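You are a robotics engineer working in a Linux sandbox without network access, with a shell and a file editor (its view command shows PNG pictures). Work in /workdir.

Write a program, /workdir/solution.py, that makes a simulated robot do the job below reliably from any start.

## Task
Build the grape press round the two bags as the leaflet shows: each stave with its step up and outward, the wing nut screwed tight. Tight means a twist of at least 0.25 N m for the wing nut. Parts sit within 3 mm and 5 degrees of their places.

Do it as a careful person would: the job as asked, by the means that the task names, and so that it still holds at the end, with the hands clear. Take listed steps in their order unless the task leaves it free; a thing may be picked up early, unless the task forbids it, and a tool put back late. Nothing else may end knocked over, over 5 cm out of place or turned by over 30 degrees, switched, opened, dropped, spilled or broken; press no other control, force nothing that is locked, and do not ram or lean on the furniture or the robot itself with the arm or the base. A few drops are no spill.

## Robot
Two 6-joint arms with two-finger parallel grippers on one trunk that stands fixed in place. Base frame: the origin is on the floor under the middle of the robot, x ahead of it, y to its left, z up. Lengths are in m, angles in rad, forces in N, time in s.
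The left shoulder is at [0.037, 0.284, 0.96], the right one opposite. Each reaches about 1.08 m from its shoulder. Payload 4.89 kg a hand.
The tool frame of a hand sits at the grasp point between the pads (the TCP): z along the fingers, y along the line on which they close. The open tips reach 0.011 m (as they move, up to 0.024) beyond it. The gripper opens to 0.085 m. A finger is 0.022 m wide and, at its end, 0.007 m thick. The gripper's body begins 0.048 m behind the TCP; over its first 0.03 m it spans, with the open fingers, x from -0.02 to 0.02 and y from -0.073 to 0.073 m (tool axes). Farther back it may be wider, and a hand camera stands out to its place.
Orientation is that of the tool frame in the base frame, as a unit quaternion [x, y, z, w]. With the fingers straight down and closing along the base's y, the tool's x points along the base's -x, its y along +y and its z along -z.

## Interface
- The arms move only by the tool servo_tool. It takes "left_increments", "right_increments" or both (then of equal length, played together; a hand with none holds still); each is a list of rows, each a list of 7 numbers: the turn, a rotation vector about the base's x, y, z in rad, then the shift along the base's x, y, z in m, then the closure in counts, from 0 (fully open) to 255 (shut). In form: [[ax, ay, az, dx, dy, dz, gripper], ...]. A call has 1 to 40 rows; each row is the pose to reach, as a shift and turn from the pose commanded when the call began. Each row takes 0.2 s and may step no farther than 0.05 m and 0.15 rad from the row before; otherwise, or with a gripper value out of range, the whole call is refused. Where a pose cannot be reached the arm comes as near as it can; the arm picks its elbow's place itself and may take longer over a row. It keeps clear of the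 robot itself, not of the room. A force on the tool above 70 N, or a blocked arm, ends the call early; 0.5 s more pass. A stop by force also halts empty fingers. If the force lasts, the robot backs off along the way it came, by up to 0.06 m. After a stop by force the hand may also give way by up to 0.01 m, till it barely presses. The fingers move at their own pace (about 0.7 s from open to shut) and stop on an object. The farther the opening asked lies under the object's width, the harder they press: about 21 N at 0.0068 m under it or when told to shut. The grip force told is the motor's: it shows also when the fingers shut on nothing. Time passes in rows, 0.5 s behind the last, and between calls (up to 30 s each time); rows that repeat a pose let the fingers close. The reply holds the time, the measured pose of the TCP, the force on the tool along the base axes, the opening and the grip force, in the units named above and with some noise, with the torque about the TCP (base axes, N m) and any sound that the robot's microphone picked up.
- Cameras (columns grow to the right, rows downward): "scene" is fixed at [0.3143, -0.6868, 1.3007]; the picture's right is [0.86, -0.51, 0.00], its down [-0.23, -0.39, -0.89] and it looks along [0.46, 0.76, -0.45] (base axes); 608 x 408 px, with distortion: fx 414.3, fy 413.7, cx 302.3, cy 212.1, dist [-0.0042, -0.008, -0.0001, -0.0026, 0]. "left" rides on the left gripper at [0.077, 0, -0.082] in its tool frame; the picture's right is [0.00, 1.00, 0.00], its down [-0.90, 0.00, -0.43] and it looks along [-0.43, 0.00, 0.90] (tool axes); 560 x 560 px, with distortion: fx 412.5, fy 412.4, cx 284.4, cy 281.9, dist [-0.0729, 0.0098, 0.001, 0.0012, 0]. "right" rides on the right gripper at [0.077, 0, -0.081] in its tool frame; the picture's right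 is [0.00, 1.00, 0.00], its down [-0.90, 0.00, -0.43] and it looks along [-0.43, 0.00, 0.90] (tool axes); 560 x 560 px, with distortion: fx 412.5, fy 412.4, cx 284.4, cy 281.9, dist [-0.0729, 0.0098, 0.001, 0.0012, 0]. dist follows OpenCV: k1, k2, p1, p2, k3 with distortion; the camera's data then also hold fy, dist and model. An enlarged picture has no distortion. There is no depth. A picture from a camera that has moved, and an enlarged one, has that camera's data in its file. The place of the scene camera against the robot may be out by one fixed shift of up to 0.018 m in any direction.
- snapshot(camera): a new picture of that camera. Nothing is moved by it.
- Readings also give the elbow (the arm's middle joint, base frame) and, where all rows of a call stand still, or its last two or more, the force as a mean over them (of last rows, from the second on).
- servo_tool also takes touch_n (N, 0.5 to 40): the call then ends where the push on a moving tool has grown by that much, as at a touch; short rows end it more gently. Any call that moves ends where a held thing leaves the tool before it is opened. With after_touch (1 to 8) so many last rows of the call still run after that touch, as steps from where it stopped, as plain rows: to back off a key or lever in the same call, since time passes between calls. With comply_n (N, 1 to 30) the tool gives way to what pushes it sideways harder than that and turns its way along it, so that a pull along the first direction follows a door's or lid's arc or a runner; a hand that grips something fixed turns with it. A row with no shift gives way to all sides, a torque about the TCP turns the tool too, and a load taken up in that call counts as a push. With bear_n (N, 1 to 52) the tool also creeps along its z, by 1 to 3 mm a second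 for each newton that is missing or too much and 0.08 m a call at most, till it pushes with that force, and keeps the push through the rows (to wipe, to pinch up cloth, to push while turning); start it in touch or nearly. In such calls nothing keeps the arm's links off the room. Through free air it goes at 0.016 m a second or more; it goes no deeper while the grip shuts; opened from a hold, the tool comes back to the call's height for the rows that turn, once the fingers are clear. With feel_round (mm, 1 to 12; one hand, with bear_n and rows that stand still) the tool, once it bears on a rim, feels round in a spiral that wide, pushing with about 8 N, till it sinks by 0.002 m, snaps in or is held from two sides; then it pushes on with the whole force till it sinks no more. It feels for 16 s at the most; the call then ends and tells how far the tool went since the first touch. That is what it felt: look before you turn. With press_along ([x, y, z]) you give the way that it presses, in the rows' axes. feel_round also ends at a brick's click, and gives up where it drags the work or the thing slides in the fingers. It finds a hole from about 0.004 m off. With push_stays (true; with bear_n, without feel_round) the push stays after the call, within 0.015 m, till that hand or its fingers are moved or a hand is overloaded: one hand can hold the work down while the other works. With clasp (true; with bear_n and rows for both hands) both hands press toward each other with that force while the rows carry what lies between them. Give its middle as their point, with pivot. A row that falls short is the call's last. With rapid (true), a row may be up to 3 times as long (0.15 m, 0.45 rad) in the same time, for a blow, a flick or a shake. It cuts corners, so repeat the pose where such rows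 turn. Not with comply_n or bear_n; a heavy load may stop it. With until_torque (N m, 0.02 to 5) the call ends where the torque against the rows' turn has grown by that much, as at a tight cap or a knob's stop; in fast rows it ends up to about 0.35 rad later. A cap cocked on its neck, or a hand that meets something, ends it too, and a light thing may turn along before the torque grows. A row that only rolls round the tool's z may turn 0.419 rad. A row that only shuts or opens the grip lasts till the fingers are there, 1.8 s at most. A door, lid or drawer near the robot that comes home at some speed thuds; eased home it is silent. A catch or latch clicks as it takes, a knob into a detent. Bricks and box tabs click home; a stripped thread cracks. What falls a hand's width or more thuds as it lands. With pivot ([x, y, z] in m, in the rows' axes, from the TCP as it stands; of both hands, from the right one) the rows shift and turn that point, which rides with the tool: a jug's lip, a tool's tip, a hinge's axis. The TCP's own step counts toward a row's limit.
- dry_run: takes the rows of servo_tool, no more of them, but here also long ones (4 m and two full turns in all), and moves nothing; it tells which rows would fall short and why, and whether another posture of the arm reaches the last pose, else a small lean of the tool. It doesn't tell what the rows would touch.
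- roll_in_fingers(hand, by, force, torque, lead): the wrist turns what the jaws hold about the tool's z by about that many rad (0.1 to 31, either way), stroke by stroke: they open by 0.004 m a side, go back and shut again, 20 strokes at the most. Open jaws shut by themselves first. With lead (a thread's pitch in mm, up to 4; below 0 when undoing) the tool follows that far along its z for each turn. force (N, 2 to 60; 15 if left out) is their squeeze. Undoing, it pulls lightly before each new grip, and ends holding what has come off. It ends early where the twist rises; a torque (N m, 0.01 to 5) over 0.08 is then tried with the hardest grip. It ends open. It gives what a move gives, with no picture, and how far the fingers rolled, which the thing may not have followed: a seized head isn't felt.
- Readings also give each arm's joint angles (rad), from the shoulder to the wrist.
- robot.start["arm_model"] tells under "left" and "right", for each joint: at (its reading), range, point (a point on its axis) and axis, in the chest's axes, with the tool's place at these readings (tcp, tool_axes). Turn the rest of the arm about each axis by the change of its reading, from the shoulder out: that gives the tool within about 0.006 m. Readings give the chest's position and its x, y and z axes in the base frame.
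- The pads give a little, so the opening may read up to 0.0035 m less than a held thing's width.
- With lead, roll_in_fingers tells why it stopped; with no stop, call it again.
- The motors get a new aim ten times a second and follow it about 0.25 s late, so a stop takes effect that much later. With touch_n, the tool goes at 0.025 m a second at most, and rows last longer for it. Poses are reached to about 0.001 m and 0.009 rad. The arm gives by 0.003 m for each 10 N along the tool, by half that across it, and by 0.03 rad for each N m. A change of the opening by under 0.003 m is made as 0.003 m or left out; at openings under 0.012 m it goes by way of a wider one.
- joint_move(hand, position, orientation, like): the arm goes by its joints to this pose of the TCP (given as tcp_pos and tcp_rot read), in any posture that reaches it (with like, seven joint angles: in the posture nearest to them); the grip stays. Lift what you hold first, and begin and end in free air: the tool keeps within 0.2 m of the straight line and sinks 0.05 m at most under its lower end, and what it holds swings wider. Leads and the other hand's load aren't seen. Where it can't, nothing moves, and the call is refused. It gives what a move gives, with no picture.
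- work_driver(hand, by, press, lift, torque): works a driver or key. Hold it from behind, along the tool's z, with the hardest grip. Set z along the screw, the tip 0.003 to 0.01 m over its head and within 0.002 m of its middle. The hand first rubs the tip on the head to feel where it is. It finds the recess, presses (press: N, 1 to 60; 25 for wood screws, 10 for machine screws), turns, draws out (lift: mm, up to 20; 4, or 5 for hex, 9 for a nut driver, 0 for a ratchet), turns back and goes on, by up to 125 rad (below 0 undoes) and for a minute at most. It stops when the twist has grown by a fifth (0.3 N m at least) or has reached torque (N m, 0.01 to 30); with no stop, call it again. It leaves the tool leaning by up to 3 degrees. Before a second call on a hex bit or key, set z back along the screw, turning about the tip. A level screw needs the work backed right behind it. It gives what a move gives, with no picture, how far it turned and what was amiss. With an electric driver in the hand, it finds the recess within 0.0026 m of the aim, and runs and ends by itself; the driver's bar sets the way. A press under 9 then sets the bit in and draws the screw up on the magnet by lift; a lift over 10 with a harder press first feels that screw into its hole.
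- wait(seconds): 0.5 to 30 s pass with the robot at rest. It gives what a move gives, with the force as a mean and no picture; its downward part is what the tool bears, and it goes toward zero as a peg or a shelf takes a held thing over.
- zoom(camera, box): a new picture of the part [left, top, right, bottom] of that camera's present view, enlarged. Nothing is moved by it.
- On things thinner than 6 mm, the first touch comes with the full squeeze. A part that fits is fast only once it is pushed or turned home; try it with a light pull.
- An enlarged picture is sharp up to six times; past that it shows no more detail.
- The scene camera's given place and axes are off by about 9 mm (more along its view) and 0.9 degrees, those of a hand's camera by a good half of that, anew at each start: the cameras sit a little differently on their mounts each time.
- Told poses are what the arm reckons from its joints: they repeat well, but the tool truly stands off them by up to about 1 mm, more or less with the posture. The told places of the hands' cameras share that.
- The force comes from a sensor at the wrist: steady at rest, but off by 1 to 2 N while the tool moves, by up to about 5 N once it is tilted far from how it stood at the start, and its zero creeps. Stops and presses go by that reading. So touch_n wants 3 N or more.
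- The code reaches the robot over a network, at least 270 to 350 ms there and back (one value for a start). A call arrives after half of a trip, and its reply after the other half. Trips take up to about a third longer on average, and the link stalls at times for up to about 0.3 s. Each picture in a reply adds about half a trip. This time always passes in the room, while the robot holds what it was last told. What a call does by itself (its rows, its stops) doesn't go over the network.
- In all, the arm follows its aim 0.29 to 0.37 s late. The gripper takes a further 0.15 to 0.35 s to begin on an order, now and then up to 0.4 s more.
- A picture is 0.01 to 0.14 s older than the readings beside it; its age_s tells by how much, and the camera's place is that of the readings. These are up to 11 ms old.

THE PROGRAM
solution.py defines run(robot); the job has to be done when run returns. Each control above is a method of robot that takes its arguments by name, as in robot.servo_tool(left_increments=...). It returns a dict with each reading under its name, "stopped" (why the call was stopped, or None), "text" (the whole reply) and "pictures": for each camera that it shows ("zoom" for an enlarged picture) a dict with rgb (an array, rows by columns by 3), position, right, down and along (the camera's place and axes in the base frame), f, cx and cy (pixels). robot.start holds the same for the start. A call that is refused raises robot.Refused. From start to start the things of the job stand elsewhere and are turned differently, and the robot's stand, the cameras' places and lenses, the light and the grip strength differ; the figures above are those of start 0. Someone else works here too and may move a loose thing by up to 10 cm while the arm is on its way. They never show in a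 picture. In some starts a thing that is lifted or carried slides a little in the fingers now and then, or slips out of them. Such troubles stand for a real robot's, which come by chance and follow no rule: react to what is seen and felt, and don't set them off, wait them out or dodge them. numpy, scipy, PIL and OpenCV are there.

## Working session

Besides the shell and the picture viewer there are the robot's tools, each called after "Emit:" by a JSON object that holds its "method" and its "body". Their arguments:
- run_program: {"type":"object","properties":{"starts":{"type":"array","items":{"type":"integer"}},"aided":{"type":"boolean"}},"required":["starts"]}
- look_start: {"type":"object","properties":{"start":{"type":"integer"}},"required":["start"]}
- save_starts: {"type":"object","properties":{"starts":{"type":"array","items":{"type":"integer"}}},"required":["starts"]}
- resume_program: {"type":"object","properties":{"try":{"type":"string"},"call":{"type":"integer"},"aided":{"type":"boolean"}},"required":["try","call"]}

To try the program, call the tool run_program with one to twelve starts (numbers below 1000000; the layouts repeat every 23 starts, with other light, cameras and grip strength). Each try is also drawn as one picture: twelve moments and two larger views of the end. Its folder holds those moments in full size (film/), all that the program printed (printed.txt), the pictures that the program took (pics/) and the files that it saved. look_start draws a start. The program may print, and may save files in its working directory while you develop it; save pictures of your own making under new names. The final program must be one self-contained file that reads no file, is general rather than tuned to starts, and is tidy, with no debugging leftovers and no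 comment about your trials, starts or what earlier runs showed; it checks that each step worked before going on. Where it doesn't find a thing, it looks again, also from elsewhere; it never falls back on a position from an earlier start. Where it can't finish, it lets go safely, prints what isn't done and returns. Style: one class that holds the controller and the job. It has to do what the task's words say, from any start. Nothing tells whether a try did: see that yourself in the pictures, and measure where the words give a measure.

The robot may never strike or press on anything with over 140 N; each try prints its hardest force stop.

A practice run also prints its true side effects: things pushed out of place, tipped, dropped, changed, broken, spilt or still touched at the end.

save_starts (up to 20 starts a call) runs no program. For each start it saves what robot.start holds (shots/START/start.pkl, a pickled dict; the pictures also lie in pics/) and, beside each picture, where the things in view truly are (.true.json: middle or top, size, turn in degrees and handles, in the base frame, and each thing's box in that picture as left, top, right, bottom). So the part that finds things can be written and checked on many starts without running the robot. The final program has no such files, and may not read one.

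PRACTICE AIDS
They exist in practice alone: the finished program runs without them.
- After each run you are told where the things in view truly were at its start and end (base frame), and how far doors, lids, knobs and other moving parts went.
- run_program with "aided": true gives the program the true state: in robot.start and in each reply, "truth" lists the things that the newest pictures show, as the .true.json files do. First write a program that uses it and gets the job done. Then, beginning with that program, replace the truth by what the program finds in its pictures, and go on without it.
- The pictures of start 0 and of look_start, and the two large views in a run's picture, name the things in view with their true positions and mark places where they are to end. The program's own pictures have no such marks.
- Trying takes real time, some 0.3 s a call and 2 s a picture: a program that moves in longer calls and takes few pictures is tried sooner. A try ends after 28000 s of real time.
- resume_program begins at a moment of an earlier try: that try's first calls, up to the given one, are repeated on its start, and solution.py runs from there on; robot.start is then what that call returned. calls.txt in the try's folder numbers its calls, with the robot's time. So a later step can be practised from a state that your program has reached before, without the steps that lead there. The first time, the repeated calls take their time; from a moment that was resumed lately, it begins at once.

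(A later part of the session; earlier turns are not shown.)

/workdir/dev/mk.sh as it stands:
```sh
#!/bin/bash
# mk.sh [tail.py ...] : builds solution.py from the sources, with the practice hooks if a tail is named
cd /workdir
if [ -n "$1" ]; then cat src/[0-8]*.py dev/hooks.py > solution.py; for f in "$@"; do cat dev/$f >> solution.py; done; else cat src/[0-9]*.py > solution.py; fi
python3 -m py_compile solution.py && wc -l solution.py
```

```bash
cd /workdir; cat src/50_planning.py
```

```text
    # ------------------------------------------------------------------ planning grips

    @staticmethod
    def bites(kind, upright):
        """Where the pads may take a part.

        Each is a point between the pads, the line along which they close, the width there and how far below
        the point the tips go (all in mm), and a cost.
        """
        along_x, along_y, along_z = np.eye(3)
        radial = [np.array((np.cos(angle), np.sin(angle), 0)) for angle in np.radians(np.arange(360))]
        if kind == "bag" and upright:
            widths = {y: np.sqrt(50 ** 2 - max(abs(y) - 11, 0) ** 2) - 9 for y in (0, -22, 22, -24, 24)}
            return [((9 + width / 2, y, z), along_x, width, 12, abs(y) / 6 + extra)
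                    for y, width in widths.items() for z, extra in ((40, 0), (48, 1), (56, 2.5))]
        if kind == "bag":
            return [((x, 0, 34), along_z, 68, 9.5, 0) for x in (18.5, 40.5)] + [((29.5, 0, 34), along_x, 41, 12, 0)]
        if kind == "stave":
            return [((-2, 0, 94), along_x, 6, 8.5, 0)] * upright + [
                ((0, 0, z), line, width, depth, cost + extra) for line, width in ((along_x, 10), (along_y, 25))
                for z, cost in ((70, 4), (54, 5), (38, 7), (96, 6)) if width > 10 or z < 84
                for depth, extra in ((9, 0), (3.2, 2), (1.6, 6)) if depth == 9 or not upright]
        if kind == "hoop":
            return [((0, y, 9), along_x, 11.6, 7.5, abs(y) / 4 - 20) for y in (-80, 80, -83, 83)] + [
                (65.5 * radial[angle] + (0, 0, 9), radial[angle], 4, 7.5, 3)
                for angle in (0, 30, 55, 125, 150, 180, 210, 235, 305, 330)]
        if kind == "board":
            return [((x, 0, 21), along_y, 60, 7.5, abs(x - 24) / 5) for x in (24, 20)] + [
                ((24, y, 21), along_x, 12, 7.5, abs(y) / 12) for y in (0, -18, 18, -20, 20)] + [
                ((31, 0, 6), along_x, 44.6, 7.5, 3), ((45, 0, 5.8), along_z, 11.6, 6, 3),
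                ((12.5, 0, 5.8), along_z, 11.6, 3.7, 4)] * (not upright)
        if kind == "block":
            return [((0, 0, 20), line, 58, 11, 0) for line in radial[:180:30]]
        return [((0, 0, 17), along_x, 28, 10, 0), ((0, 0, 22), along_y, 58, 10, 4)] + [
            ((0, y, 16.5), along_z, 33, 10, 4) for y in (-17, 17)]

    def holds(self, part, rough=False):
        """Ways to take a part as it lies, as tool poses in the part's frame.

        The tool may lean about the line on which it closes. A slant of that line itself lengthens the reach.
        The pads then bring a thin part in line with them, but leave a wide one as it stands: that is a rough grip.
        Where one finger has to go under the part, the hand comes down short of it and then moves in.
        """
        holds, middle = [], self.middle(part.kind, part.pose)
        upright = bool(part.pose[2, 2] > 0.85)
        for point, line, width, depth, cost in self.bites(part.kind, upright):
            point, line = self.put(part.pose, np.divide(point, 1000)), part.pose[:3, :3] @ line
            width, depth = width / 1000, min(depth / 1000, point[2] - TABLE - 0.0015)
            if abs(line[2]) > 0.87:
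                continue
            before = self.pose((0, 0, -2 * depth - 0.005)) if abs(line[2]) > 0.6 else np.eye(4)
            for closing in (line, -line):
                frame, level = self.pose(point), np.cross(closing, (0, 0, -1)) / norm(line[:2])
                frame[:3, :3] = np.c_[level, closing, np.cross(level, closing)]
                out_of_sight = 100 * max(0, (frame[:3, 3] - middle) @ level - 0.02)
                slants = SLANTS + (-0.35, 0.35) * (not upright)
                for slant in slants if part.kind != "stave" and (rough or width < 0.02) else (0,):
                    short = 0 if part.kind == "bag" else (width / 2 + 0.016) * abs(slant)
                    if 2 * depth - short - width / 2 * abs(slant) < (0.006 if slant else 0.003):
                        continue
                    for lean in LEANS:
                        beyond = (depth - short - 0.011 * abs(np.sin(lean))) / np.cos(lean)
                        leant = self.pose(turn=(0, lean, 0)) @ self.pose((0, 0, beyond - self.tip(width)))
                        approach = inv(part.pose) @ frame @ self.pose(turn=(slant, 0, 0)) @ leant
                        holds.append(Record(bite=inv(part.pose) @ frame, width=width, slant=abs(slant), approach=approach,
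                                            grip=approach if width > 0.02 else inv(part.pose) @ frame @ leant,
                                            cost=cost + out_of_sight + (slant / 0.06) ** 2, before=before, taking=None))
        return [hold for hold in holds if not any(self.near(part.pose @ hold.approach, T, 0.04, 0.5) for T in self.failed)]

    def strain(self, hand, T):
        """A cost for tool poses that lean or come near the arm's limits; infinite beyond them."""
        stretch, roll, _ = self.posture(hand, self.above(T, 0.04))
        lean = np.arccos(np.clip(-T[..., 2, 2], -1, 1))
        cost = (lean / 0.4) ** 2 + (roll / 2.6) ** 4 + np.exp((stretch - FULL_REACH) / 0.015) + stretch
        return np.where((stretch < FULL_REACH) & (abs(roll) < FULL_ROLL) & (lean < STEEPEST), cost, np.inf)

    def misgiving(self, hand, hold):
        """A cost for a grip like those that have more than once failed to get this part in."""
        alike = sum(plan.hand == hand and self.near(plan.hold.grip, hold.grip, 0.02, 0.6) for plan in self.futile)
        return 4 * max(0, alike - 1)

    def options(self, part, places, holds):
        """Grips that are in reach both where the part lies and at one of these places; the cheapest first."""
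        if not holds:
            return []
        approaches = part.pose @ np.array([hold.approach for hold in holds])
        grips, costs = np.array([hold.grip for hold in holds]), np.array([hold.cost for hold in holds])
        options = []
        for hand in HANDS:
            taking = costs + self.strain(hand, approaches) + [self.misgiving(hand, hold) for hold in holds]
            for place in places:
                total = taking + self.strain(hand, self.press[hand] @ place @ grips)
                options += [(total[k], hand, k, place) for k in np.flatnonzero(np.isfinite(total))]
        return sorted(options, key=lambda option: option[0])

    def clearance(self, T, opening, walls):
        """How close the hand comes to things at this pose."""
        key = round(opening, 3)
        if key not in self.clouds:
            self.clouds[key] = np.vstack([self.surface(piece, 0.003 if piece[:, 2].max() > -0.08 else 0.01)
                                          for piece in self.hand_shape(key)])
        points = self.put(T, self.clouds[key])
        return self.room(points, walls) if points[:, 2].min() > TABLE + 0.0008 else -1

    def cramp(self, T, opening, walls):
        """A cost for want of room; infinite if there is too little."""
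        room = self.clearance(T, opening, walls)
        return np.inf if room < 0.0012 else (max(0.006 - room, 0) / 0.003) ** 2

    def taking(self, part, hold, walls, others):
        """A cost for want of room round a grip, and the opening to come with. The shut pads must meet nothing else."""
        T = part.pose @ hold.approach
        cost, opening = min((self.cramp(T @ hold.before, opening, walls) + extra, opening)
                            for opening, extra in ((min(hold.width + 0.02, OPEN), 0), (hold.width + 0.012, 0.5)))
        free = cost < np.inf and all(self.clearance(T, width, others) > 0.001 for width in (hold.width, opening))
        return (cost if free else np.inf), opening

    def plan(self, part, places, holds=None):
        """The best way for one hand to bring a part to one of these places, or None."""
        holds = self.holds(part) if holds is None else holds
        best, tested = Record(cost=np.inf), 0
        options = self.options(part, places, holds)
        near_part = self.walls(self.surroundings("left", part.pose[:3, 3], radius=0.4))
        beside_part = self.walls(self.surroundings("left", self.middle(part.kind, part.pose), part, 0.08))
        near_place = self.walls(self.surroundings("left", (self.press["left"] @ places[0])[:3, 3], part, 0.4))
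        for cost, hand, k, place in options:
            if cost >= best.cost or tested > 600:
                break
            hold = holds[k]
            hold.taking = hold.taking or self.taking(part, hold, near_part, beside_part)
            cost += hold.taking[0]
            if cost < best.cost:
                goal = self.press[hand] @ place @ hold.grip
                cost += self.cramp(goal, hold.width + RELEASE, near_place)
                if not (self.arm_clear(hand, part.pose @ hold.approach, near_part) and self.arm_clear(hand, goal, near_place)):
                    cost += 30
                tested += 1
            if cost < best.cost:
                best = Record(cost=cost, part=part, hand=hand, hold=hold, opening=hold.taking[1], place=place,
                              final=True, tipped=False)
        return best if best.cost < np.inf else None

    def stations(self, part, rests=None, zone=(0, 0.92)):
        """Free spots on the table, the handiest first, each with the poses in which a part can be set down there."""
        rests = rests or [self.pose(yaw=yaw) for yaw in np.arange(8) * np.pi / 4]
        rests = [self.pose(-self.middle(part.kind, T)) @ T for T in rests]
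        rests = [self.above(T, -np.vstack(self.pieces(part.kind, T))[:, 2].min()) for T in rests]
        radius = norm(np.vstack(self.pieces(part.kind, rests[0]))[:, :2], axis=1).max()
        disc = np.pad(np.vstack([self.arc(r, 36) for r in np.linspace(0, radius, 5)]), ((0, 0), (0, 1)))
        walls = self.walls(self.surroundings("left", self.press["left"][:3, 3], part, 1.0))
        area = (max(zone[0], TABLE_EDGE + 0.025 + radius), zone[1], -0.56, 0.59)
        spots = [spot for spot in self.table_grid(area, 0.03, 0).reshape(-1, 3) if self.room(disc + spot, walls) > 0.03]
        handy = (part.pose[:3, 3] + 2 * self.press["left"][:3, 3]) / 3 - (0.12, 0, 0)
        spots.sort(key=lambda spot: norm(spot - handy) + 2 * max(0, TIPPING[0] - spot[0]))
        return [[inv(self.press["left"]) @ self.pose(spot) @ T for T in rests] for spot in spots]

    def detour(self, part, onward, rests=None, stride=1):
        """A plan that sets the part down, upright or in one of these ways, at a station where onward() has a plan for it."""
        lying, holds = part.pose, self.holds(part, rough=True)
        for station in self.stations(part, rests)[:40:stride]:
            plan = self.plan(part, station, holds)
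            if plan:
                part.pose = self.press[plan.hand] @ plan.place
                then, part.pose = onward(), lying
                if then:
                    plan.cost, plan.final = plan.cost + then.cost + 1, False
                    return plan

    def by_station(self, part, places):
        """A plan that stands the part at a station, to go on from there to one of these places; or None."""
        return self.detour(part, lambda: self.plan(part, places))

    def on_edge(self, part, grip, opening):
        """The least tilt at which a hand with this grip can set a part down, and some poses with that tilt."""
        corners = np.vstack(self.shapes[part.kind])
        fingers = self.put(grip, np.vstack(self.hand_shape(opening)))
        for tilt in np.arange(0, np.pi, 0.04):
            T = self.pose(turn=(0, tilt, 0)) @ self.pose(yaw=-np.arctan2(grip[1, 2], grip[0, 2]))
            if -T[2] @ grip[:, 2] > np.cos(STEEPEST - 0.02) and min(fingers @ T[2, :3]) > min(corners @ T[2, :3]) + 0.002:
                break
        return tilt, [self.pose(yaw=yaw) @ T for yaw in (0, -0.5, 0.5)]

    def tumble(self, part):
        """A plan that stands a part on its edge, as nearly upright as may be, to sink back on its foot; or None."""
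        choices = []
        for hold in self.holds(part, rough=True):
            tilt, rests = self.on_edge(part, hold.grip, hold.width + 0.02 * hold.slant + RELEASE)
            strain = min(self.strain(hand, part.pose @ hold.approach) for hand in HANDS)
            if tilt < 1.5 and strain < np.inf:
                choices.append((strain + 60 * tilt, hold, rests))
        walls = self.walls(self.surroundings("left", part.pose[:3, 3], part, 0.28))
        for _, hold, rests in sorted(choices, key=lambda choice: choice[0]):
            if self.cramp(part.pose @ hold.approach, hold.width + 0.012, walls) < np.inf:
                for station in self.stations(part, rests, TIPPING):
                    plan = self.plan(part, station, [hold])
                    if plan:
                        plan.final, plan.tipped = False, True
                        return plan

    def rescue(self, part, places):
        """A plan for a part that has fallen or sits badly, or None.

        It may first have to be moved to free space; a stave, to be laid with its top toward the robot.
        """
        def flat(yaws):
            return [self.pose(yaw=yaw) @ self.pose(turn=(0, -np.pi / 2, 0)) @ self.pose(yaw=roll)
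                    for yaw in yaws for roll in np.arange(4) * np.pi / 2]

        def righting():
            if part.kind == "stave":
                return self.detour(part, lambda: self.by_station(part, places), flat((-0.8, 0.8)))
            return self.tumble(part)

        plan = self.plan(part, places) or self.by_station(part, places) or righting()
        for yaw in (0, 0.8, -0.8, 1.6, -1.6, 2.4, -2.4, np.pi):
            rests = flat([np.pi + yaw]) if part.kind == "stave" else [self.pose(yaw=yaw) @ part.pose]
            plan = plan or self.detour(part, righting, rests, 10)
        return plan

    def slack(self, hand):
        """The opening at which the fingers let go of what they hold."""
        return min(max(self.held[hand].hold.width, self.width[hand], 0.008) + RELEASE, OPEN)

    def lands(self, hand, place):
        """Whether the hand can set the part down at this place, as the part really sits in it."""
        held = self.held[hand]
        T = self.press[hand] @ place @ inv(held.seat)
        walls = self.walls(self.surroundings(hand, T[:3, 3], held.part, 0.28))
        return self.reaches(hand, self.above(T, 0.02)) and self.clearance(T, self.slack(hand), walls) > -0.001

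    def retreat(self, plan):
        """A plan that brings the part in the hand to a station, upright or else on its edge; or None."""
        hand, part = plan.hand, plan.part
        _, tilted = self.on_edge(part, inv(self.held[hand].seat), self.slack(hand))
        for station in self.stations(part) + self.stations(part, tilted, TIPPING):
            for place in sorted(station, key=lambda T: norm(self.turn_of(inv(T) @ plan.place))):
                if self.lands(hand, place):
                    return Record(part=part, hand=hand, place=place, final=False, tipped=place[2, 2] < 0.999)

    def way_free(self, part):
        """A hand, a pose in which its shut fingers bear on a hemmed-in part, and a shift toward free space; or None."""
        middle = self.middle(part.kind, part.pose)
        walls = self.walls(self.surroundings("left", middle, part, 0.4))
        points = np.vstack([self.surface(piece, 0.005) for piece in self.pieces(part.kind, part.pose)])
        shadow = points * (1, 1, 0)
        shifts = [np.r_[xy, 0] for length in (0.03, 0.06) for xy in self.arc(length, 24)]
        gaps = [(wall, min(self.room(shadow, [wall]), 0.004) - 0.002) for wall in walls]
        shifts = [shift for shift in shifts if min(TABLE_EDGE + 0.08, middle[0]) < (middle + shift)[0] < max(middle[0], 0.95)
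                  and all(self.room(shadow + share * shift, [wall]) > gap for wall, gap in gaps for share in (0.25, 0.5))]
        shifts.sort(key=lambda shift: 0.005 * self.random.normal() - self.room(shadow + shift, walls)
                    - 0.2 * norm(shift) + 0.5 * max(0, (middle + shift)[0] - 0.88))
        for shift in shifts[:12]:
            best = (np.inf,)
            for spot in self.random.choice(points, 150):
                top = points[norm((points - spot)[:, :2], axis=1) < 0.008, 2].max()
                T = self.tool_pose((*spot[:2], top), self.random.uniform(-2, 2), self.random.normal(0, 0.2, 2))
                T = T @ self.pose((0, 0, -self.tip(0)))
                cost, hand = min((self.strain(hand, T) + 200 * norm((spot - middle)[:2]), hand) for hand in HANDS)
                way = [self.pose(share * shift) @ T for share in (0, 0.5, 1)]
                if cost < best[0] and all(self.clearance(G, 0, walls) > 0.003 and self.arm_clear(hand, G, walls) for G in way):
                    best = cost, hand, T, shift
            if best[0] < np.inf:
                return best[1:]
```

```bash
cd /workdir; cat src/60_handling.py src/70_job.py src/90_run.py
```

```text
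    # ------------------------------------------------------------------ taking and setting down

    def feel_to(self, hand, goals, step=0.005, touch=6):
        """Moves slowly through these poses; ends early at a touch."""
        return self.play({hand: self.way(hand, goals, step)}, touch_n=touch)

    def let_go(self, hand, opening, rise=0.045, back=0.0):
        """Opens the fingers and draws them up, after drawing them back on the level by so much."""
        T, self.held[hand] = self.tool[hand], None
        out = self.pose(-back * T[:3, 2] * (1, 1, 0.05)) @ T
        way = self.way(hand, [out], 0.005) + self.way(hand, [self.above(out, rise)], 0.012, start=out)
        self.play({hand: [opening, opening] + way})

    def holding(self, hand):
        hold = self.held[hand] and self.held[hand].hold
        return hold and max(hold.width - 0.0055, 0.0007) < self.width[hand] < hold.width + 0.0035 + 0.04 * hold.slant

    def upthrust(self, hand):
        return self.reading[hand + "_wrist_force"][2]

    def way_out(self, hand, part):
        """The level shift that a part needs, before it is lifted, to come out from under the press's bowl or spout."""
        points = np.vstack([self.surface(piece, 0.006) for piece in self.pieces(part.kind, part.pose)])
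        points = points[points[:, 2] < TABLE + FLOOR - 0.004]
        outward = (self.middle(part.kind, part.pose) - self.press[hand][:3, 3]) * (1, 1, 0)
        bowl = self.walls(self.pieces("press", self.press[hand])[:4])
        others = self.walls(self.surroundings(hand, part.pose[:3, 3], part, with_press=False))
        if len(points) and self.room(points, bowl) < 0.003:
            for distance in np.arange(0.004, 0.05, 0.004):
                for turn in (0, 0.5, -0.5, 1, -1):
                    shift = self.put(self.pose(yaw=turn), outward) * distance / norm(outward)
                    if self.room(points + shift, bowl + others) > 0.005:
                        return shift
        return np.zeros(3)

    def inward(self, hand, T):
        """The pose, moved in from the table's edge on the level, as far as there is room for the hand and its load."""
        held = self.held[hand]
        points = np.vstack([self.surface(piece, 0.006) for piece in self.pieces(held.part.kind, held.seat)])
        walls = self.walls(self.surroundings(hand, T[:3, 3], held.part, 0.5))

        def free(G):
            room = min(self.room(self.put(G, points), walls), self.clearance(G, self.width[hand], walls))
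            return (G[0, 3] < MID_TABLE and room > min(0.012, 0.4 * norm((G - T)[:3, 3]))
                    and self.reaches(hand, self.above(G, SAG)) and self.arm_clear(hand, G, walls))

        ends = [T]
        for step in self.arc(0.01, 8, 1.2):
            ends += takewhile(free, (self.pose((*(k * step), 0)) @ T for k in range(1, 26)))
        return max(ends, key=lambda G: G[0, 3] - 0.2 * norm((G - T)[:3, 3]))

    @staticmethod
    def likenesses(kind):
        """The turns in which a part looks much the same, though only the first is right."""
        return (0, np.pi) if kind == "stave" else (0,)

    def take(self, plan):
        """Looks at the part once more from close by, grips it and lifts it."""
        hand, part, hold = plan.hand, plan.part, plan.hold
        top = np.vstack(self.pieces(part.kind, part.pose))[:, 2].max()
        self.opening[hand] = plan.opening
        if not self.go(hand, self.raised(hand, part.pose @ hold.approach, max(top + 0.03, TABLE + 0.08))):
            return False
        view = self.look(hand)
        fits = [self.best_fit([view], part.kind, part.pose, (turn,), part, 0.004, (16, 10, 6, 3, 2))
                for turn in self.likenesses(part.kind)]
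        pose, support = fits[0]
        shift, part.pose = norm(self.middle(part.kind, pose) - self.middle(part.kind, part.pose)), pose
        if support < max(0.45, fits[-1][1] - 0.15) or shift > 0.006:
            return False
        goal = pose @ hold.approach
        self.feel_to(hand, [self.raised(hand, goal @ hold.before, top + 0.012), goal @ hold.before, goal])
        if norm(self.tool[hand][:3, 3] - goal[:3, 3]) < 0.004:
            self.play({hand: [0.0]})
        # The pads centre the part and bring it in line; along them it stays as it was.
        missed = inv(goal) @ self.tool[hand]
        missed = self.pose(missed[:3, 3] * (1, 0, 1), turn=self.turn_of(missed) * (0, 1, 0))
        self.held[hand] = Record(part=part, hold=hold, seat=inv(hold.grip @ missed))
        if self.opening[hand] or not self.holding(hand):
            self.failed += [goal] * self.astray(part)
            self.let_go(hand, plan.opening)
            return False
        aside = self.pose(self.way_out(hand, part)) @ self.tool[hand]
        if not np.allclose(aside, self.tool[hand]):
            self.feel_to(hand, [self.above(self.tool[hand], 0.005), self.above(aside, 0.005)], touch=12)
        if self.holding(hand):
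            lifted = self.above(self.tool[hand], 0.03)
            onward = [self.above(T, SAG) for T in (lifted, self.inward(hand, lifted))]
            self.play({hand: self.way(hand, [lifted], 0.008) + self.way(hand, onward, 0.02, start=lifted)})
        if not self.holding(hand):
            self.let_go(hand, plan.opening)
        return self.held[hand] is not None

    def vantage(self, hand, T):
        """A pose near this one from which the held part is seen against as little of its own colour as may be."""
        part, seat = self.held[hand].part, self.held[hand].seat
        points = self.put(seat, self.skin(part.kind, 400)[0]) + self.random.normal(0, 0.003, (400, 3))
        alike = [ConvexHull(piece).equations for thing in self.things for piece in self.pieces(thing.kind, thing.pose)
                 if thing is not part and COLOUR[thing.kind] == COLOUR[part.kind]]

        def clutter(G):
            view = Record(hand=hand, told=G @ self.mount[hand])
            behind = view.told[:3, 3] + 6 * (self.put(G, points) - view.told[:3, 3])
            return 1 - self.uncovered(view, behind, alike).mean() + 1.5 * norm((G - T)[:3, 3])

        poses = [self.pose((*shift, 0)) @ T for length in (0.02, 0.04, 0.06) for shift in self.arc(length, 12)]
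        return min([T] + [G for G in poses if self.reaches(hand, G)], key=clutter)

    def sight_held(self, hand, view):
        """Sees how the part sits in the fingers: it may have slid along the pads, or swung between them."""
        held = self.held[hand]
        kind, T = held.part.kind, view.tool @ held.seat
        frame = view.tool.copy()
        frame[:3, 3] = (T @ held.hold.bite)[:3, 3]
        firm = np.array((0.0015, 0.001, 0.002, 0.01 + held.hold.slant / 4, 0.04, 0.001 if kind == "stave" else 0.015))
        loose = firm * (3.5 if held.hold.width > 0.02 else (3.5, 1, 3.5, 1, 3.5, 1))

        def refit(slide, swing):
            start = self.above(frame @ self.pose(turn=(0, swing, 0)) @ inv(frame) @ T, -slide)
            pose, support = self.fit([view], kind, start, loose, (24, 16, 10, 5, 3, 2), frame=frame)
            x, _, z = self.put(inv(view.tool) @ pose, self.skin(kind, 2000)[0]).T
            between_pads = (abs(x) < 0.011) & (z < self.tip(self.width[hand]) - 0.004)
            return pose, support * between_pads.any()

        best = self.fit([view], kind, T, firm, (16, 10, 5, 3, 2), frame=frame)
        for slides, swings in (((0, 0.01), (0, 0.15, -0.15)), ((0.02, 0.03), (0, 0.2, -0.2)),
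                               ((0, 0.01), (0.35, -0.35, 0.55, -0.55, 0.75, -0.75))):
            if best[1] < 0.8:
                fits = [refit(slide, swing) for slide in slides for swing in swings]
                best = max([best] + [fit for fit in fits if fit[1] > best[1] + 0.15], key=lambda fit: fit[1])
        if best[1] > 0.4:
            held.seat = inv(view.tool) @ best[0]
        return best[1]

    def sight_press(self, hand, view):
        """The press's pose as this view has it, which spares a held part the errors of the camera and the arm."""
        held = self.held[hand]
        others = self.surroundings(hand, self.press[hand][:3, 3], held and held.part, 0.2, with_press=False)
        others += self.pieces(held.part.kind, view.tool @ held.seat) if held else []
        T, support = self.fit([view], "press", self.press[hand], (0.001, 0.001, 1e-5, 1e-5, 1e-5, 0.002), (4, 2, 1.5), others)
        return T if support > 0.4 else self.press[hand]

    def insert(self, plan):
        """Brings the held part to its place and lowers it into its guides, or to its station. Tells whether it's down."""
        hand, place, kind = plan.hand, plan.place, plan.part.kind
        held, press = self.held[hand], self.press[hand]
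        entry = ENTRY[kind] - place[2, 3] if plan.final else 0.005

        def goal(height, aside=(0, 0)):
            return self.above(press @ place @ self.pose((*aside, 0)) @ inv(held.seat), height)

        def over():
            return self.raised(hand, goal(entry + 0.02))

        if not self.go(hand, self.vantage(hand, over())):
            return False
        for count, aside in enumerate(SEARCH * (0.0012 if kind == "stave" else 0.002)):
            if not self.holding(hand):
                break
            seen = self.sight_held(hand, self.look(hand)) > 0.4
            if count > 1 and not seen or not self.lands(hand, place):
                break
            self.feel_to(hand, [over(), goal(entry + 0.005)])
            if not self.holding(hand):
                break
            if plan.final:
                press = self.sight_press(hand, self.look(hand))
            within, hanging = goal(max(entry - 0.004, 0), aside), self.upthrust(hand)
            stopped = self.play({hand: self.way(hand, [goal(entry + 0.003, aside), within], 0.002)
                                 + self.way(hand, [goal(-0.002)], 0.005, start=within)}, touch_n=8)
            if not stopped and self.upthrust(hand) < hanging + 1.2:
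                self.feel_to(hand, [goal(-0.03)], 0.0015, touch=4)
            if self.holding(hand) and (abs(self.tool[hand][2, 3] - goal(0)[2, 3]) < 0.005 or not plan.final):
                plan.part.pose = press @ place
                return True
            self.feel_to(hand, [self.above(self.tool[hand], 0.004), goal(entry + 0.005)], touch=25)
            self.play({hand: self.way(hand, [over(), self.vantage(hand, over())], 0.012)})
        return False

    def release(self, hand, tipped=False):
        """Lets the held part go. One that stands on its edge is stroked toward its foot by the upper finger."""
        self.let_go(hand, self.slack(hand), back=0.07 * tipped)

    def put_back(self, hand):
        """Lowers the held part where it was taken, till it touches, and lets it go."""
        goal = self.held[hand].part.pose @ inv(self.held[hand].seat)
        self.go(hand, self.raised(hand, goal))
        self.feel_to(hand, [self.above(goal, -0.002)])
        self.release(hand)

    def dislodge(self, part):
        """Bears lightly on a hemmed-in part with the shut fingers, and draws it toward free space."""
        way = self.way_free(part)
        if way:
            hand, T, shift = way
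            self.opening[hand] = 0.0
            if self.go(hand, self.raised(hand, T)):
                self.feel_to(hand, [self.above(T, -0.004)], touch=4)
                self.play({hand: self.way(hand, [self.pose(shift) @ self.tool[hand]], 0.003)}, bear_n=10)
                self.let_go(hand, 0.0)

    def seated(self, views, part):
        """The pose in which these views show a part that was just put in, its support, and whether it is right."""
        others = self.surroundings(views[0].hand, part.pose[:3, 3], part)
        middle = self.pose(self.middle(part.kind, np.eye(4)))
        fits = [self.fit(views, part.kind, part.pose @ self.pose(yaw=yaw), (0.002, 0.002, 0.001, 0.02, 0.02, 0.05), (6, 4, 2), others)
                for yaw in self.likenesses(part.kind)]
        T, support = fits[-1] if fits[-1][1] > fits[0][1] + 0.12 else fits[0]
        seen = support > (0.7 if len(views) == 1 else 0.55)
        return T, support, seen and self.near(T @ middle, part.pose @ middle, 0.003, 0.08)

    def inspect(self, hand, part):
        """Looks whether a part sits in its place, from all round if in doubt. Tells whether it was seen."""
        part.placed = self.seated([self.look(hand)], part)[2]
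        if not part.placed:
            T, support, part.placed = self.seated(self.close_views(part.pose[:3, 3]), part)
            if not part.placed:
                part.pose = T
                return support > 0.7
        return True

    # ------------------------------------------------------------------ the wing nut

    def twist(self, hand):
        """The torque with which the nut resists being screwed down."""
        return self.reading[hand + "_wrist_torque"][2]

    def turning(self, hand, step):
        """Poses that turn the held nut clockwise about the spindle, as far as the wrist and one call go."""
        axis = self.pose(self.tool[hand][:3, 3] if self.tool[hand][2, 2] < -0.9999 else self.press[hand][:3, 3])
        poses = [axis @ self.pose(yaw=-k * step) @ inv(axis) @ self.tool[hand] for k in range(1, 36)]
        return list(takewhile(lambda T: self.reaches(hand, T) and self.posture(hand, T)[1] > -2.75, poses))

    def snug(self, hand):
        """Turns on in small steps, feeling the twist at rest after each. Tells whether it has become enough."""
        for count in range(20):
            poses = self.turning(hand, 0.02)
            if not poses or not self.holding(hand) or count > 5 and self.twist(hand) < 0.4 * TWIST:
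                break
            self.play({hand: poses[:1] * 4})
            if self.twist(hand) > 1.5 * TWIST:
                return True
        return False

    def regrip(self, hand, nut):
        """Opens round the wings, turns back, looks where the nut is and takes its hub again."""
        hub = self.pose((0, 0, 0.007 + self.tip(0.028))) @ self.tool_pose((0, 0, 0), np.pi / 2)

        def grip():
            grips = [nut.pose @ self.pose(yaw=yaw) @ hub for yaw in (0, np.pi)]
            return max(grips, key=lambda T: self.posture(hand, T)[1] if self.reaches(hand, T) else -np.inf)

        if self.held[hand]:
            T, self.held[hand] = self.tool[hand] @ self.held[hand].seat, None
            nut.pose = self.pose((*nut.pose[:2, 3], T[2, 3]), self.yaw_of(T))
        self.play({hand: [0.072]})
        self.play({hand: self.way(hand, [grip()], 0.005, 0.3)}, rapid=True)
        view, spread = self.look(hand), (0.0005, 0.0005, 0.003, 1e-5, 1e-5, 0.3)
        T, support = max((self.fit([view], "nut", nut.pose @ self.pose(yaw=yaw), spread, (24, 16, 10, 5, 3, 2))
                          for yaw in np.arange(6) * np.pi / 6), key=lambda fit: fit[1])
        if support > 0.4:
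            nut.pose = T
            self.play({hand: self.way(hand, [grip()], 0.005) + [0.0]})
            self.held[hand] = Record(part=nut, hold=Record(width=0.028, slant=0), seat=inv(self.tool[hand]) @ T)

    def tighten(self, hand):
        """Screws the held nut down, stroke by stroke. Tells whether it lies on the block with the twist asked for."""
        nut, tight = self.held[hand].part, False
        for _ in range(60):
            gap = nut.pose[2, 3] - TABLE - BLOCK_TOP
            poses = self.turning(hand, 0.14 if gap > 0.0015 else 0.04) if self.holding(hand) else []
            if len(poses) < 3:
                self.regrip(hand, nut)
            elif self.play({hand: poses}, bear_n=3, until_torque=0.6 * TWIST) and self.snug(hand):
                tight = gap < 0.004
                break
        self.let_go(hand, 0.072)
        return tight

    # ------------------------------------------------------------------ the job

    def in_press(self, part):
        return norm((self.middle(part.kind, part.pose) - self.press["left"][:3, 3])[:2]) < SOCKET_RADIUS + 0.015

    def astray(self, part):
        return bool(part.pose[2, 2] < 0.995 or self.in_press(part))

    def loose(self, kind):
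        return [part for part in self.every(kind) if not part.placed]

    def choose(self, kind, places):
        """The part and the plan for the first of these places, leaving parts that suit the later ones.

        What has fallen or sits badly comes first, as it may be in the way.
        """
        for part in filter(self.astray, self.loose(kind)):
            plan = self.rescue(part, places[0])
            if plan or self.in_press(part):
                return plan
        parts = [part for part in self.loose(kind) if not self.astray(part)]
        holds = [self.holds(part) for part in parts]
        costs = np.full((len(parts), len(places)), 50.0)
        for i, part in enumerate(parts):
            crowding = 2 * np.exp((0.1 - norm((part.pose - self.press["left"])[:2, 3])) / 0.04)
            for j, alike in enumerate(places):
                options = self.options(part, alike, holds[i])
                costs[i, j] = (options[0][0] if options else 50) + crowding * j
        totals = []
        for i in range(len(parts)):
            rest = np.delete(costs, i, axis=0)[:, 1:]
            totals.append(costs[i, 0] + rest[linear_sum_assignment(rest)].sum())
        plans = []
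        for way_round in (self.plan, self.by_station):
            for i in np.argsort(totals):
                plans += filter(None, [way_round(parts[i], places[0])])
                if plans and plans[-1].cost < 10:
                    return plans[-1]
        return min(plans, key=lambda plan: plan.cost, default=None)

    def deliver(self, plan):
        """Brings the part in the hand to its place or, where it won't go in, to a station.

        Tells whether it's known where the part then is. The nut stays in the hand, to be screwed down.
        """
        hand, part = plan.hand, plan.part
        down = self.insert(plan)
        if not down and self.holding(hand):
            plan = self.retreat(plan)
            down = plan and self.insert(plan)
        if not self.holding(hand):
            self.let_go(hand, OPEN, 0)
            return False
        if not down:
            self.put_back(hand)
            return False
        if plan.final and part.kind == "nut":
            part.placed = True
            return True
        self.release(hand, plan.tipped)
        return self.inspect(hand, part) if plan.final else not plan.tipped

    def install(self, kind, places):
        """Puts a part at the first of these places; where something is amiss, it looks round and begins anew."""
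        self.failed, self.futile, searches = [], [], 0
        for count in range(TRIES):
            searches += not self.loose(kind)
            if searches > SEARCHES:
                break
            plan = self.choose(kind, places)
            if not plan:
                stuck = [part for part in self.loose(kind) if self.astray(part) or count and kind != "stave"]
                part = max(stuck, key=self.astray, default=None)
                if part:
                    self.dislodge(part)
                self.look_round(part)
            elif not (self.take(plan) and self.deliver(plan)):
                self.futile.append(plan)
                self.look_round(plan.part)
            elif plan.part.placed:
                return True
            elif plan.final:
                self.futile.append(plan)
        return False

    def steps(self):
        """The leaflet's steps: a kind of part and its places in the press, each with the poses that are alike."""
        def sides(height):
            return [self.pose((0, 0, height), yaw) for yaw in (0, np.pi)]

        def any_turn(height):
            return [self.pose((0, 0, height), yaw) for yaw in np.arange(6) * np.pi / 3]

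        sockets = [self.pose(yaw=(k - 3) * np.pi / 6) @ self.pose((SOCKET_RADIUS, 0, FLOOR)) for k in range(12)]
        off_rib = self.pose((0.0006, 0, 0))
        return [("bag", [[T @ off_rib] for T in sides(FLOOR)]), ("stave", [[T] for T in sockets]),
                ("hoop", [sides(STEP_TOP)]), ("board", [[T] for T in sides(BAG_TOP)]),
                ("block", [any_turn(BATTEN_TOP)]), ("nut", [any_turn(THREAD_TOP)])]

    def prepare(self):
        """Finds the press and the parts."""
        for shift in SHIFTS:
            views = self.survey(shift)
            first = [self.view_of(hand, self.robot.start["pictures"][hand]) for hand in HANDS]
            for hand in HANDS:
                self.balance([view for view in first + views if view.hand == hand])
            if self.find_press(first + views):
                self.look_round(views=views)
                return True
        return False

    def build(self):
        """Does the job, and tells what of it is left undone."""
        todo, tight = [(kind, places[k:]) for kind, places in self.steps() for k in range(len(places))], False
        try:
            found = self.prepare()
            while found and todo and self.install(*todo[0]):
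                del todo[0]
            tight = not todo and self.tighten(next(filter(self.held.get, HANDS)))
        except self.robot.Refused as refusal:
            print("The robot refused a move:", refusal)
        for hand in filter(self.held.get, HANDS):
            if self.held[hand].part.placed:
                self.release(hand)
            else:
                self.put_back(hand)
        self.withdraw()
        kinds = [kind for kind, _ in todo]
        left = [f"{kinds.count(kind)} x {kind}" for kind in dict.fromkeys(kinds)] + ["tightening the wing nut"]
        print("The press is built and the wing nut is tight." if tight else "Not done: " + ", ".join(left))


def run(robot):
    GrapePress(robot).build()
```

```bash
cd /workdir; cat dev/hooks.py dev/t_job.py dev/f.sh dev/lib.py dev/show.py; ls -la runs/020_start100 | head -20; ls runs/020_start100 | wc -l; df -h /workdir /tmp | cat; du -sh runs
```

```text
import pickle, time, re
np.set_printoptions(precision=1, suppress=True, linewidth=190)
LOG = open('log.txt', 'w', buffering=1)
def log(*a): print(*a, file=LOG)
def six(T): return 'd%s r%s' % (np.round(T[:3, 3] * 1000, 1), np.round(np.degrees(GrapePress.turn_of(T)), 1))
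class Spy:
    def __init__(s, robot): s.r, s.start, s.Refused, s.n = robot, robot.start, robot.Refused, 0
    def __getattr__(s, name):
        def call(**k):
            s.n += 1
            s.last = getattr(s.r, name)(**k); return s.last
        return call
class Dev(GrapePress):
    shots = 0
    def __init__(self, robot, d=None):
        if d is None: GrapePress.__init__(self, Spy(robot)); return
        self.robot, self.shapes, self.tool, self.width, self.clouds = Spy(robot), self.part_shapes(), {}, {}, {}
        self.failed = []; self.futile = []; self.random = np.random.default_rng(0); self.restore(d); self.shoulder = d['shoulder']; self.note(robot.wait(seconds=0.5))
    def state(self): return dict(err=self.mount_error, press=self.press, grey=self.grey, things=self.things, held=self.held, opening=self.opening, calibrated=self.calibrated, mount=self.mount, shoulder=self.shoulder)
    def restore(self, d):
        self.mount_error, self.press, self.grey, self.things, self.held, self.opening, self.calibrated, self.mount = (d[k] for k in 'err press grey things held opening calibrated mount'.split())
    def view_of(self, hand, picture):
        v = GrapePress.view_of(self, hand, picture)
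        v.n = self.robot.n if self.robot.n else -1 - Dev.shots; Dev.shots += 1
        pickle.dump(dict(hand=hand, pic=picture, truth=getattr(self.robot, '__dict__').get('last', {}).get('truth'), width=self.width[hand], **self.state()), open('v%03d.pkl' % v.n, 'wb'))
        return v
    def play(self, ways, **o):
        last = {h: [g for g in w if not np.isscalar(g)][-1:] for h, w in ways.items()}
        out = GrapePress.play(self, ways, **o); r = self.reading
        for h, g in last.items():
            log('  #%d %.1fs' % (self.robot.n, r['time_s']), h[0], o or '', 'z%.1f' % (self.tool[h][2, 3] * 1000 - 740),
                'miss %s %s' % (np.round((self.tool[h] - g[0])[:3, 3] * 1000, 1), np.round(np.degrees(self.turn_of(self.tool[h] @ inv(g[0]))), 1)) if g else '',
                'F', np.round(r[h + '_wrist_force'], 1), 'T', np.round(np.array(r[h + '_wrist_torque']) * 100), 'w%.1f' % (r[h + '_width'] * 1000), out or '',
                *[l for l in r['text'].split('\n') if re.search('sound|hear|thud|click|crack|short', l)])
        return out
    def take(self, p):
        pickle.dump(self.state(), open('s%03d.pkl' % self.robot.n, 'wb'))
        G = p.part.pose @ p.hold.approach
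        log('TAKE #%d' % self.robot.n, p.part.kind, np.round(p.part.pose[:2, 3] * 1000), p.hand, 'cost %.1f' % p.cost, 'bite', np.round(p.hold.bite[:3, 3] * 1000), 'lean %.0f slant %.0f' % (np.degrees(np.arccos(min(1, -G[2, 2]))), np.degrees(np.arcsin(G[2, 1]))), 'to', six(p.place))
        before = p.part.pose; ok = GrapePress.take(self, p)
        log('  took', ok, 'moved', six(inv(before) @ p.part.pose), 'support %.2f' % self.sup)
        return ok
    def best_fit(self, *a, **k):
        T, self.sup = GrapePress.best_fit(self, *a, **k); return T, self.sup
    def sight_held(self, hand, view):
        h = self.held[hand]; B = h.seat @ h.hold.bite; old = h.seat; s = GrapePress.sight_held(self, hand, view)
        F = self.pose(B[:3, 3])
        log('  held v%d' % view.n, six(inv(F) @ h.seat @ inv(old) @ F), 'origin', np.round((h.seat - old)[:3, 3] * 1000, 1), 'support %.2f' % s); return s
    def sight_press(self, hand, view):
        T = GrapePress.sight_press(self, hand, view); log('  press v%d' % view.n, six(inv(self.press[hand]) @ T)); return T
    def fit(self, *a, **k):
        self.last_fit = GrapePress.fit(self, *a, **k); return self.last_fit
    def seated(self, views, part):
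        T, s, ok = GrapePress.seated(self, views, part); M = self.pose(self.middle(part.kind, np.eye(4)))
        log('  seated %.2f' % s, six(inv(part.pose @ M) @ T @ M), ok)
        if not ok: log('NOTE not seated v%d' % views[0].n)
        return T, s, ok
    def way_free(self, part):
        w = GrapePress.way_free(self, part)
        log('NOTE drag #%d' % self.robot.n, part.kind, np.round(self.middle(part.kind, part.pose) * 1000 - (0, 0, 740)), w and np.round(w[2][:2] * 1000)); return w
    def regrip(self, hand, nut):
        GrapePress.regrip(self, hand, nut); log('  nut %.2f' % self.last_fit[1], six(inv(self.press[hand]) @ nut.pose), 'roll %.2f' % self.posture(hand, self.tool[hand])[1])
    def tighten(self, hand):
        pickle.dump(self.state(), open('s%03d.pkl' % self.robot.n, 'wb'))
        ok = GrapePress.tighten(self, hand); log('TIGHT', ok, getattr(self, 'twists', '')); return ok
    def twist(self, hand):
        t = GrapePress.twist(self, hand); self.twists = (getattr(self, 'twists', []) + [t])[-6:]; return t
    def find_parts(self, views):
        before = ''.join(str(len(self.every(k))) for k in COUNT)
        GrapePress.find_parts(self, views); log('FOUND #%d' % self.robot.n, {k: len(self.every(k)) for k in COUNT}, 'kept', before)
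    def stray_pose(self, views, kind, spot):
        T, s = GrapePress.stray_pose(self, views, kind, spot)
        log('NOTE stray', kind, [v.n for v in views], '%.2f' % s, *(() if T is None else (np.round(self.middle(kind, T) * 1000 - (0, 0, 740)), np.round(T[2, :3] * 100)))); return T, s

def run(robot):
    g = Dev(robot); g.build(); g.robot.snapshot(camera='scene')
f () 
{ 
    sed -e 's/stopped in row \([0-9]*\).*as was asked.*/TOUCH r\1/' -e "s/{'touch_n': \([0-9]*\)}/t\1/" -e "s/{'rapid': True}/R/" "$@" | cut -c1-190
}
import glob,pickle,numpy as np,cv2,sys,os
def source(): return ''.join(open(f).read() for f in sorted(glob.glob('/workdir/src/[0-9]*.py')))
ns={}; exec(compile(source(),'sol','exec'),ns); globals().update(ns)
np.set_printoptions(precision=4,suppress=True,linewidth=170)
def load(f): return pickle.load(open(f,'rb'))
def bare(start):
    g=GrapePress.__new__(GrapePress); g.shapes=g.part_shapes(); g.mount={}; g.mount_error={h:np.eye(4) for h in HANDS}; g.calibrated=set(); g.grey={}; g.width={h:0.085 for h in HANDS}
    for h in HANDS:
        T=g.pose(start[h+'_tcp_pos'],turn=Rotation.from_quat(start[h+'_tcp_rot']).as_rotvec()); g.mount[h]=inv(T)@g.told_camera(start['pictures'][h])
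        g.balance([g.view_of(h,start['pictures'][h])])
    return g
def draw(g,v,items,scale=1,im=None):
    im=cv2.resize(np.clip(v.rgb,0,255).astype(np.uint8)[...,::-1],None,fx=scale,fy=scale,interpolation=cv2.INTER_CUBIC) if im is None else im
    for kind,T in items:
        P,n=g.outline(v,g.shapes[kind] if isinstance(kind,str) else kind,T)
        for u in g.project(v,g.put(T,P)): cv2.circle(im,tuple(np.round(((u+0.5)*scale-0.5)*16).astype(int)),10,(0,255,0),-1,cv2.LINE_AA,4)
    return im
import json
def truth(s):
    th={}
    for c in ('scene','left','right'):
        for t in json.load(open(f'/workdir/shots/{s}/pics/000_{c}.true.json'))['things']: th[(t['name'],tuple(t['centre']))]=t
    out=[]
    for t in th.values():
        k=t['name'].split()[-1]; off={'bag':0.0295,'board':0.0312}.get(k,0)
        T=GrapePress.pose((*t['centre'][:2],t['foot_top_z'][0]),np.radians(t['yaw']+(-90 if k=='stave' else 90)))@GrapePress.pose((-off,0,0)); out.append((k,T))
    return out
class FakeRobot:
    def __init__(s,start): s.start=start
def surveyed(s):
    d=(glob.glob(f'/workdir/runs/00[78]_start{s}'))[0]
    g=GrapePress(FakeRobot(load(f'/workdir/shots/{s}/start.pkl')))
    g.mount_error,g.press,g.grey=load(d+'/cal.pkl'); g.calibrated=set(HANDS)
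    if s==14:
        for h in HANDS: g.press[h]=g.press[h]@g.pose(yaw=2*np.pi/3)
    return g,[g.view_of(x['hand'],x['pic']) for x in map(load,sorted(glob.glob(d+'/v*.pkl')))]
SURVEYED=[0,1,2,3,4,5,6,7,8,10,11,13,14,18,19]
def revive(f):
    d=load(f); g=GrapePress.__new__(GrapePress); g.shapes=g.part_shapes(); g.failed=[]; g.futile=[]; g.clouds={}; g.random=np.random.default_rng(0)
    g.mount_error,g.press,g.grey,g.things,g.held,g.opening,g.calibrated,g.mount=(d[k] for k in 'err press grey things held opening calibrated mount'.split())
    g.shoulder=d.get('shoulder') or {'left':np.array([0.037,0.284,0.96]),'right':np.array([0.037,-0.284,0.96])}
    g.width={h:d.get('width',0.085) for h in HANDS}; g.tool={}
    if 'pic' not in d: return g,None
    v=g.view_of(d['hand'],d['pic']); g.tool[d['hand']]=v.tool
    return g,v
def six(T): return 'd%s r%s' % (np.round(T[:3, 3] * 1000, 1), np.round(np.degrees(GrapePress.turn_of(T)), 1))
# show.py RUN_START n [n...] : the program's views side by side, with what it believes outlined
from lib import *
d='/workdir/runs/'+sys.argv[1].replace('_','_start'); ims=[]
for n in sys.argv[2:]:
    plain=n.endswith('p'); n=int(n.rstrip('p')); g,v=revive(d+'/v%03d.pkl'%n); held=g.held[v.hand]
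    items=[(t.kind,t.pose) for t in g.things if not (held and t is held.part) and norm(t.pose[:2,3]-v.tool[:2,3])<0.3]
    if held: items.append((held.part.kind,v.tool@held.seat))
    im=draw(g,v,[] if plain else items); cv2.putText(im,str(n),(5,20),0,0.7,(255,255,255),2); ims.append(im)
while len(ims)%2 and len(ims)>3: ims.append(ims[0]*0)
k=len(ims) if len(ims)<=3 else len(ims)//2
cv2.imwrite('/workdir/dev/v.png',np.vstack([np.hstack(ims[i:i+k]) for i in range(0,len(ims),k)]))
total 8
drwxr-xr-x   2 agent agent 4096 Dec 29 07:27 .
drwxr-xr-x 127 agent agent 4096 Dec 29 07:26 ..
0
Filesystem      Size  Used Avail Use% Mounted on
/dev/vda        252G  5.0G   77G   7% /
/dev/vda        252G  5.0G   77G   7% /
2.2G	runs
```

```bash
cd /workdir; cp -r src /tmp/src_021; mkdir -p keep; cp -r src keep/src_021; dev/mk.sh t_job.py
```

```text
1696 solution.py
```

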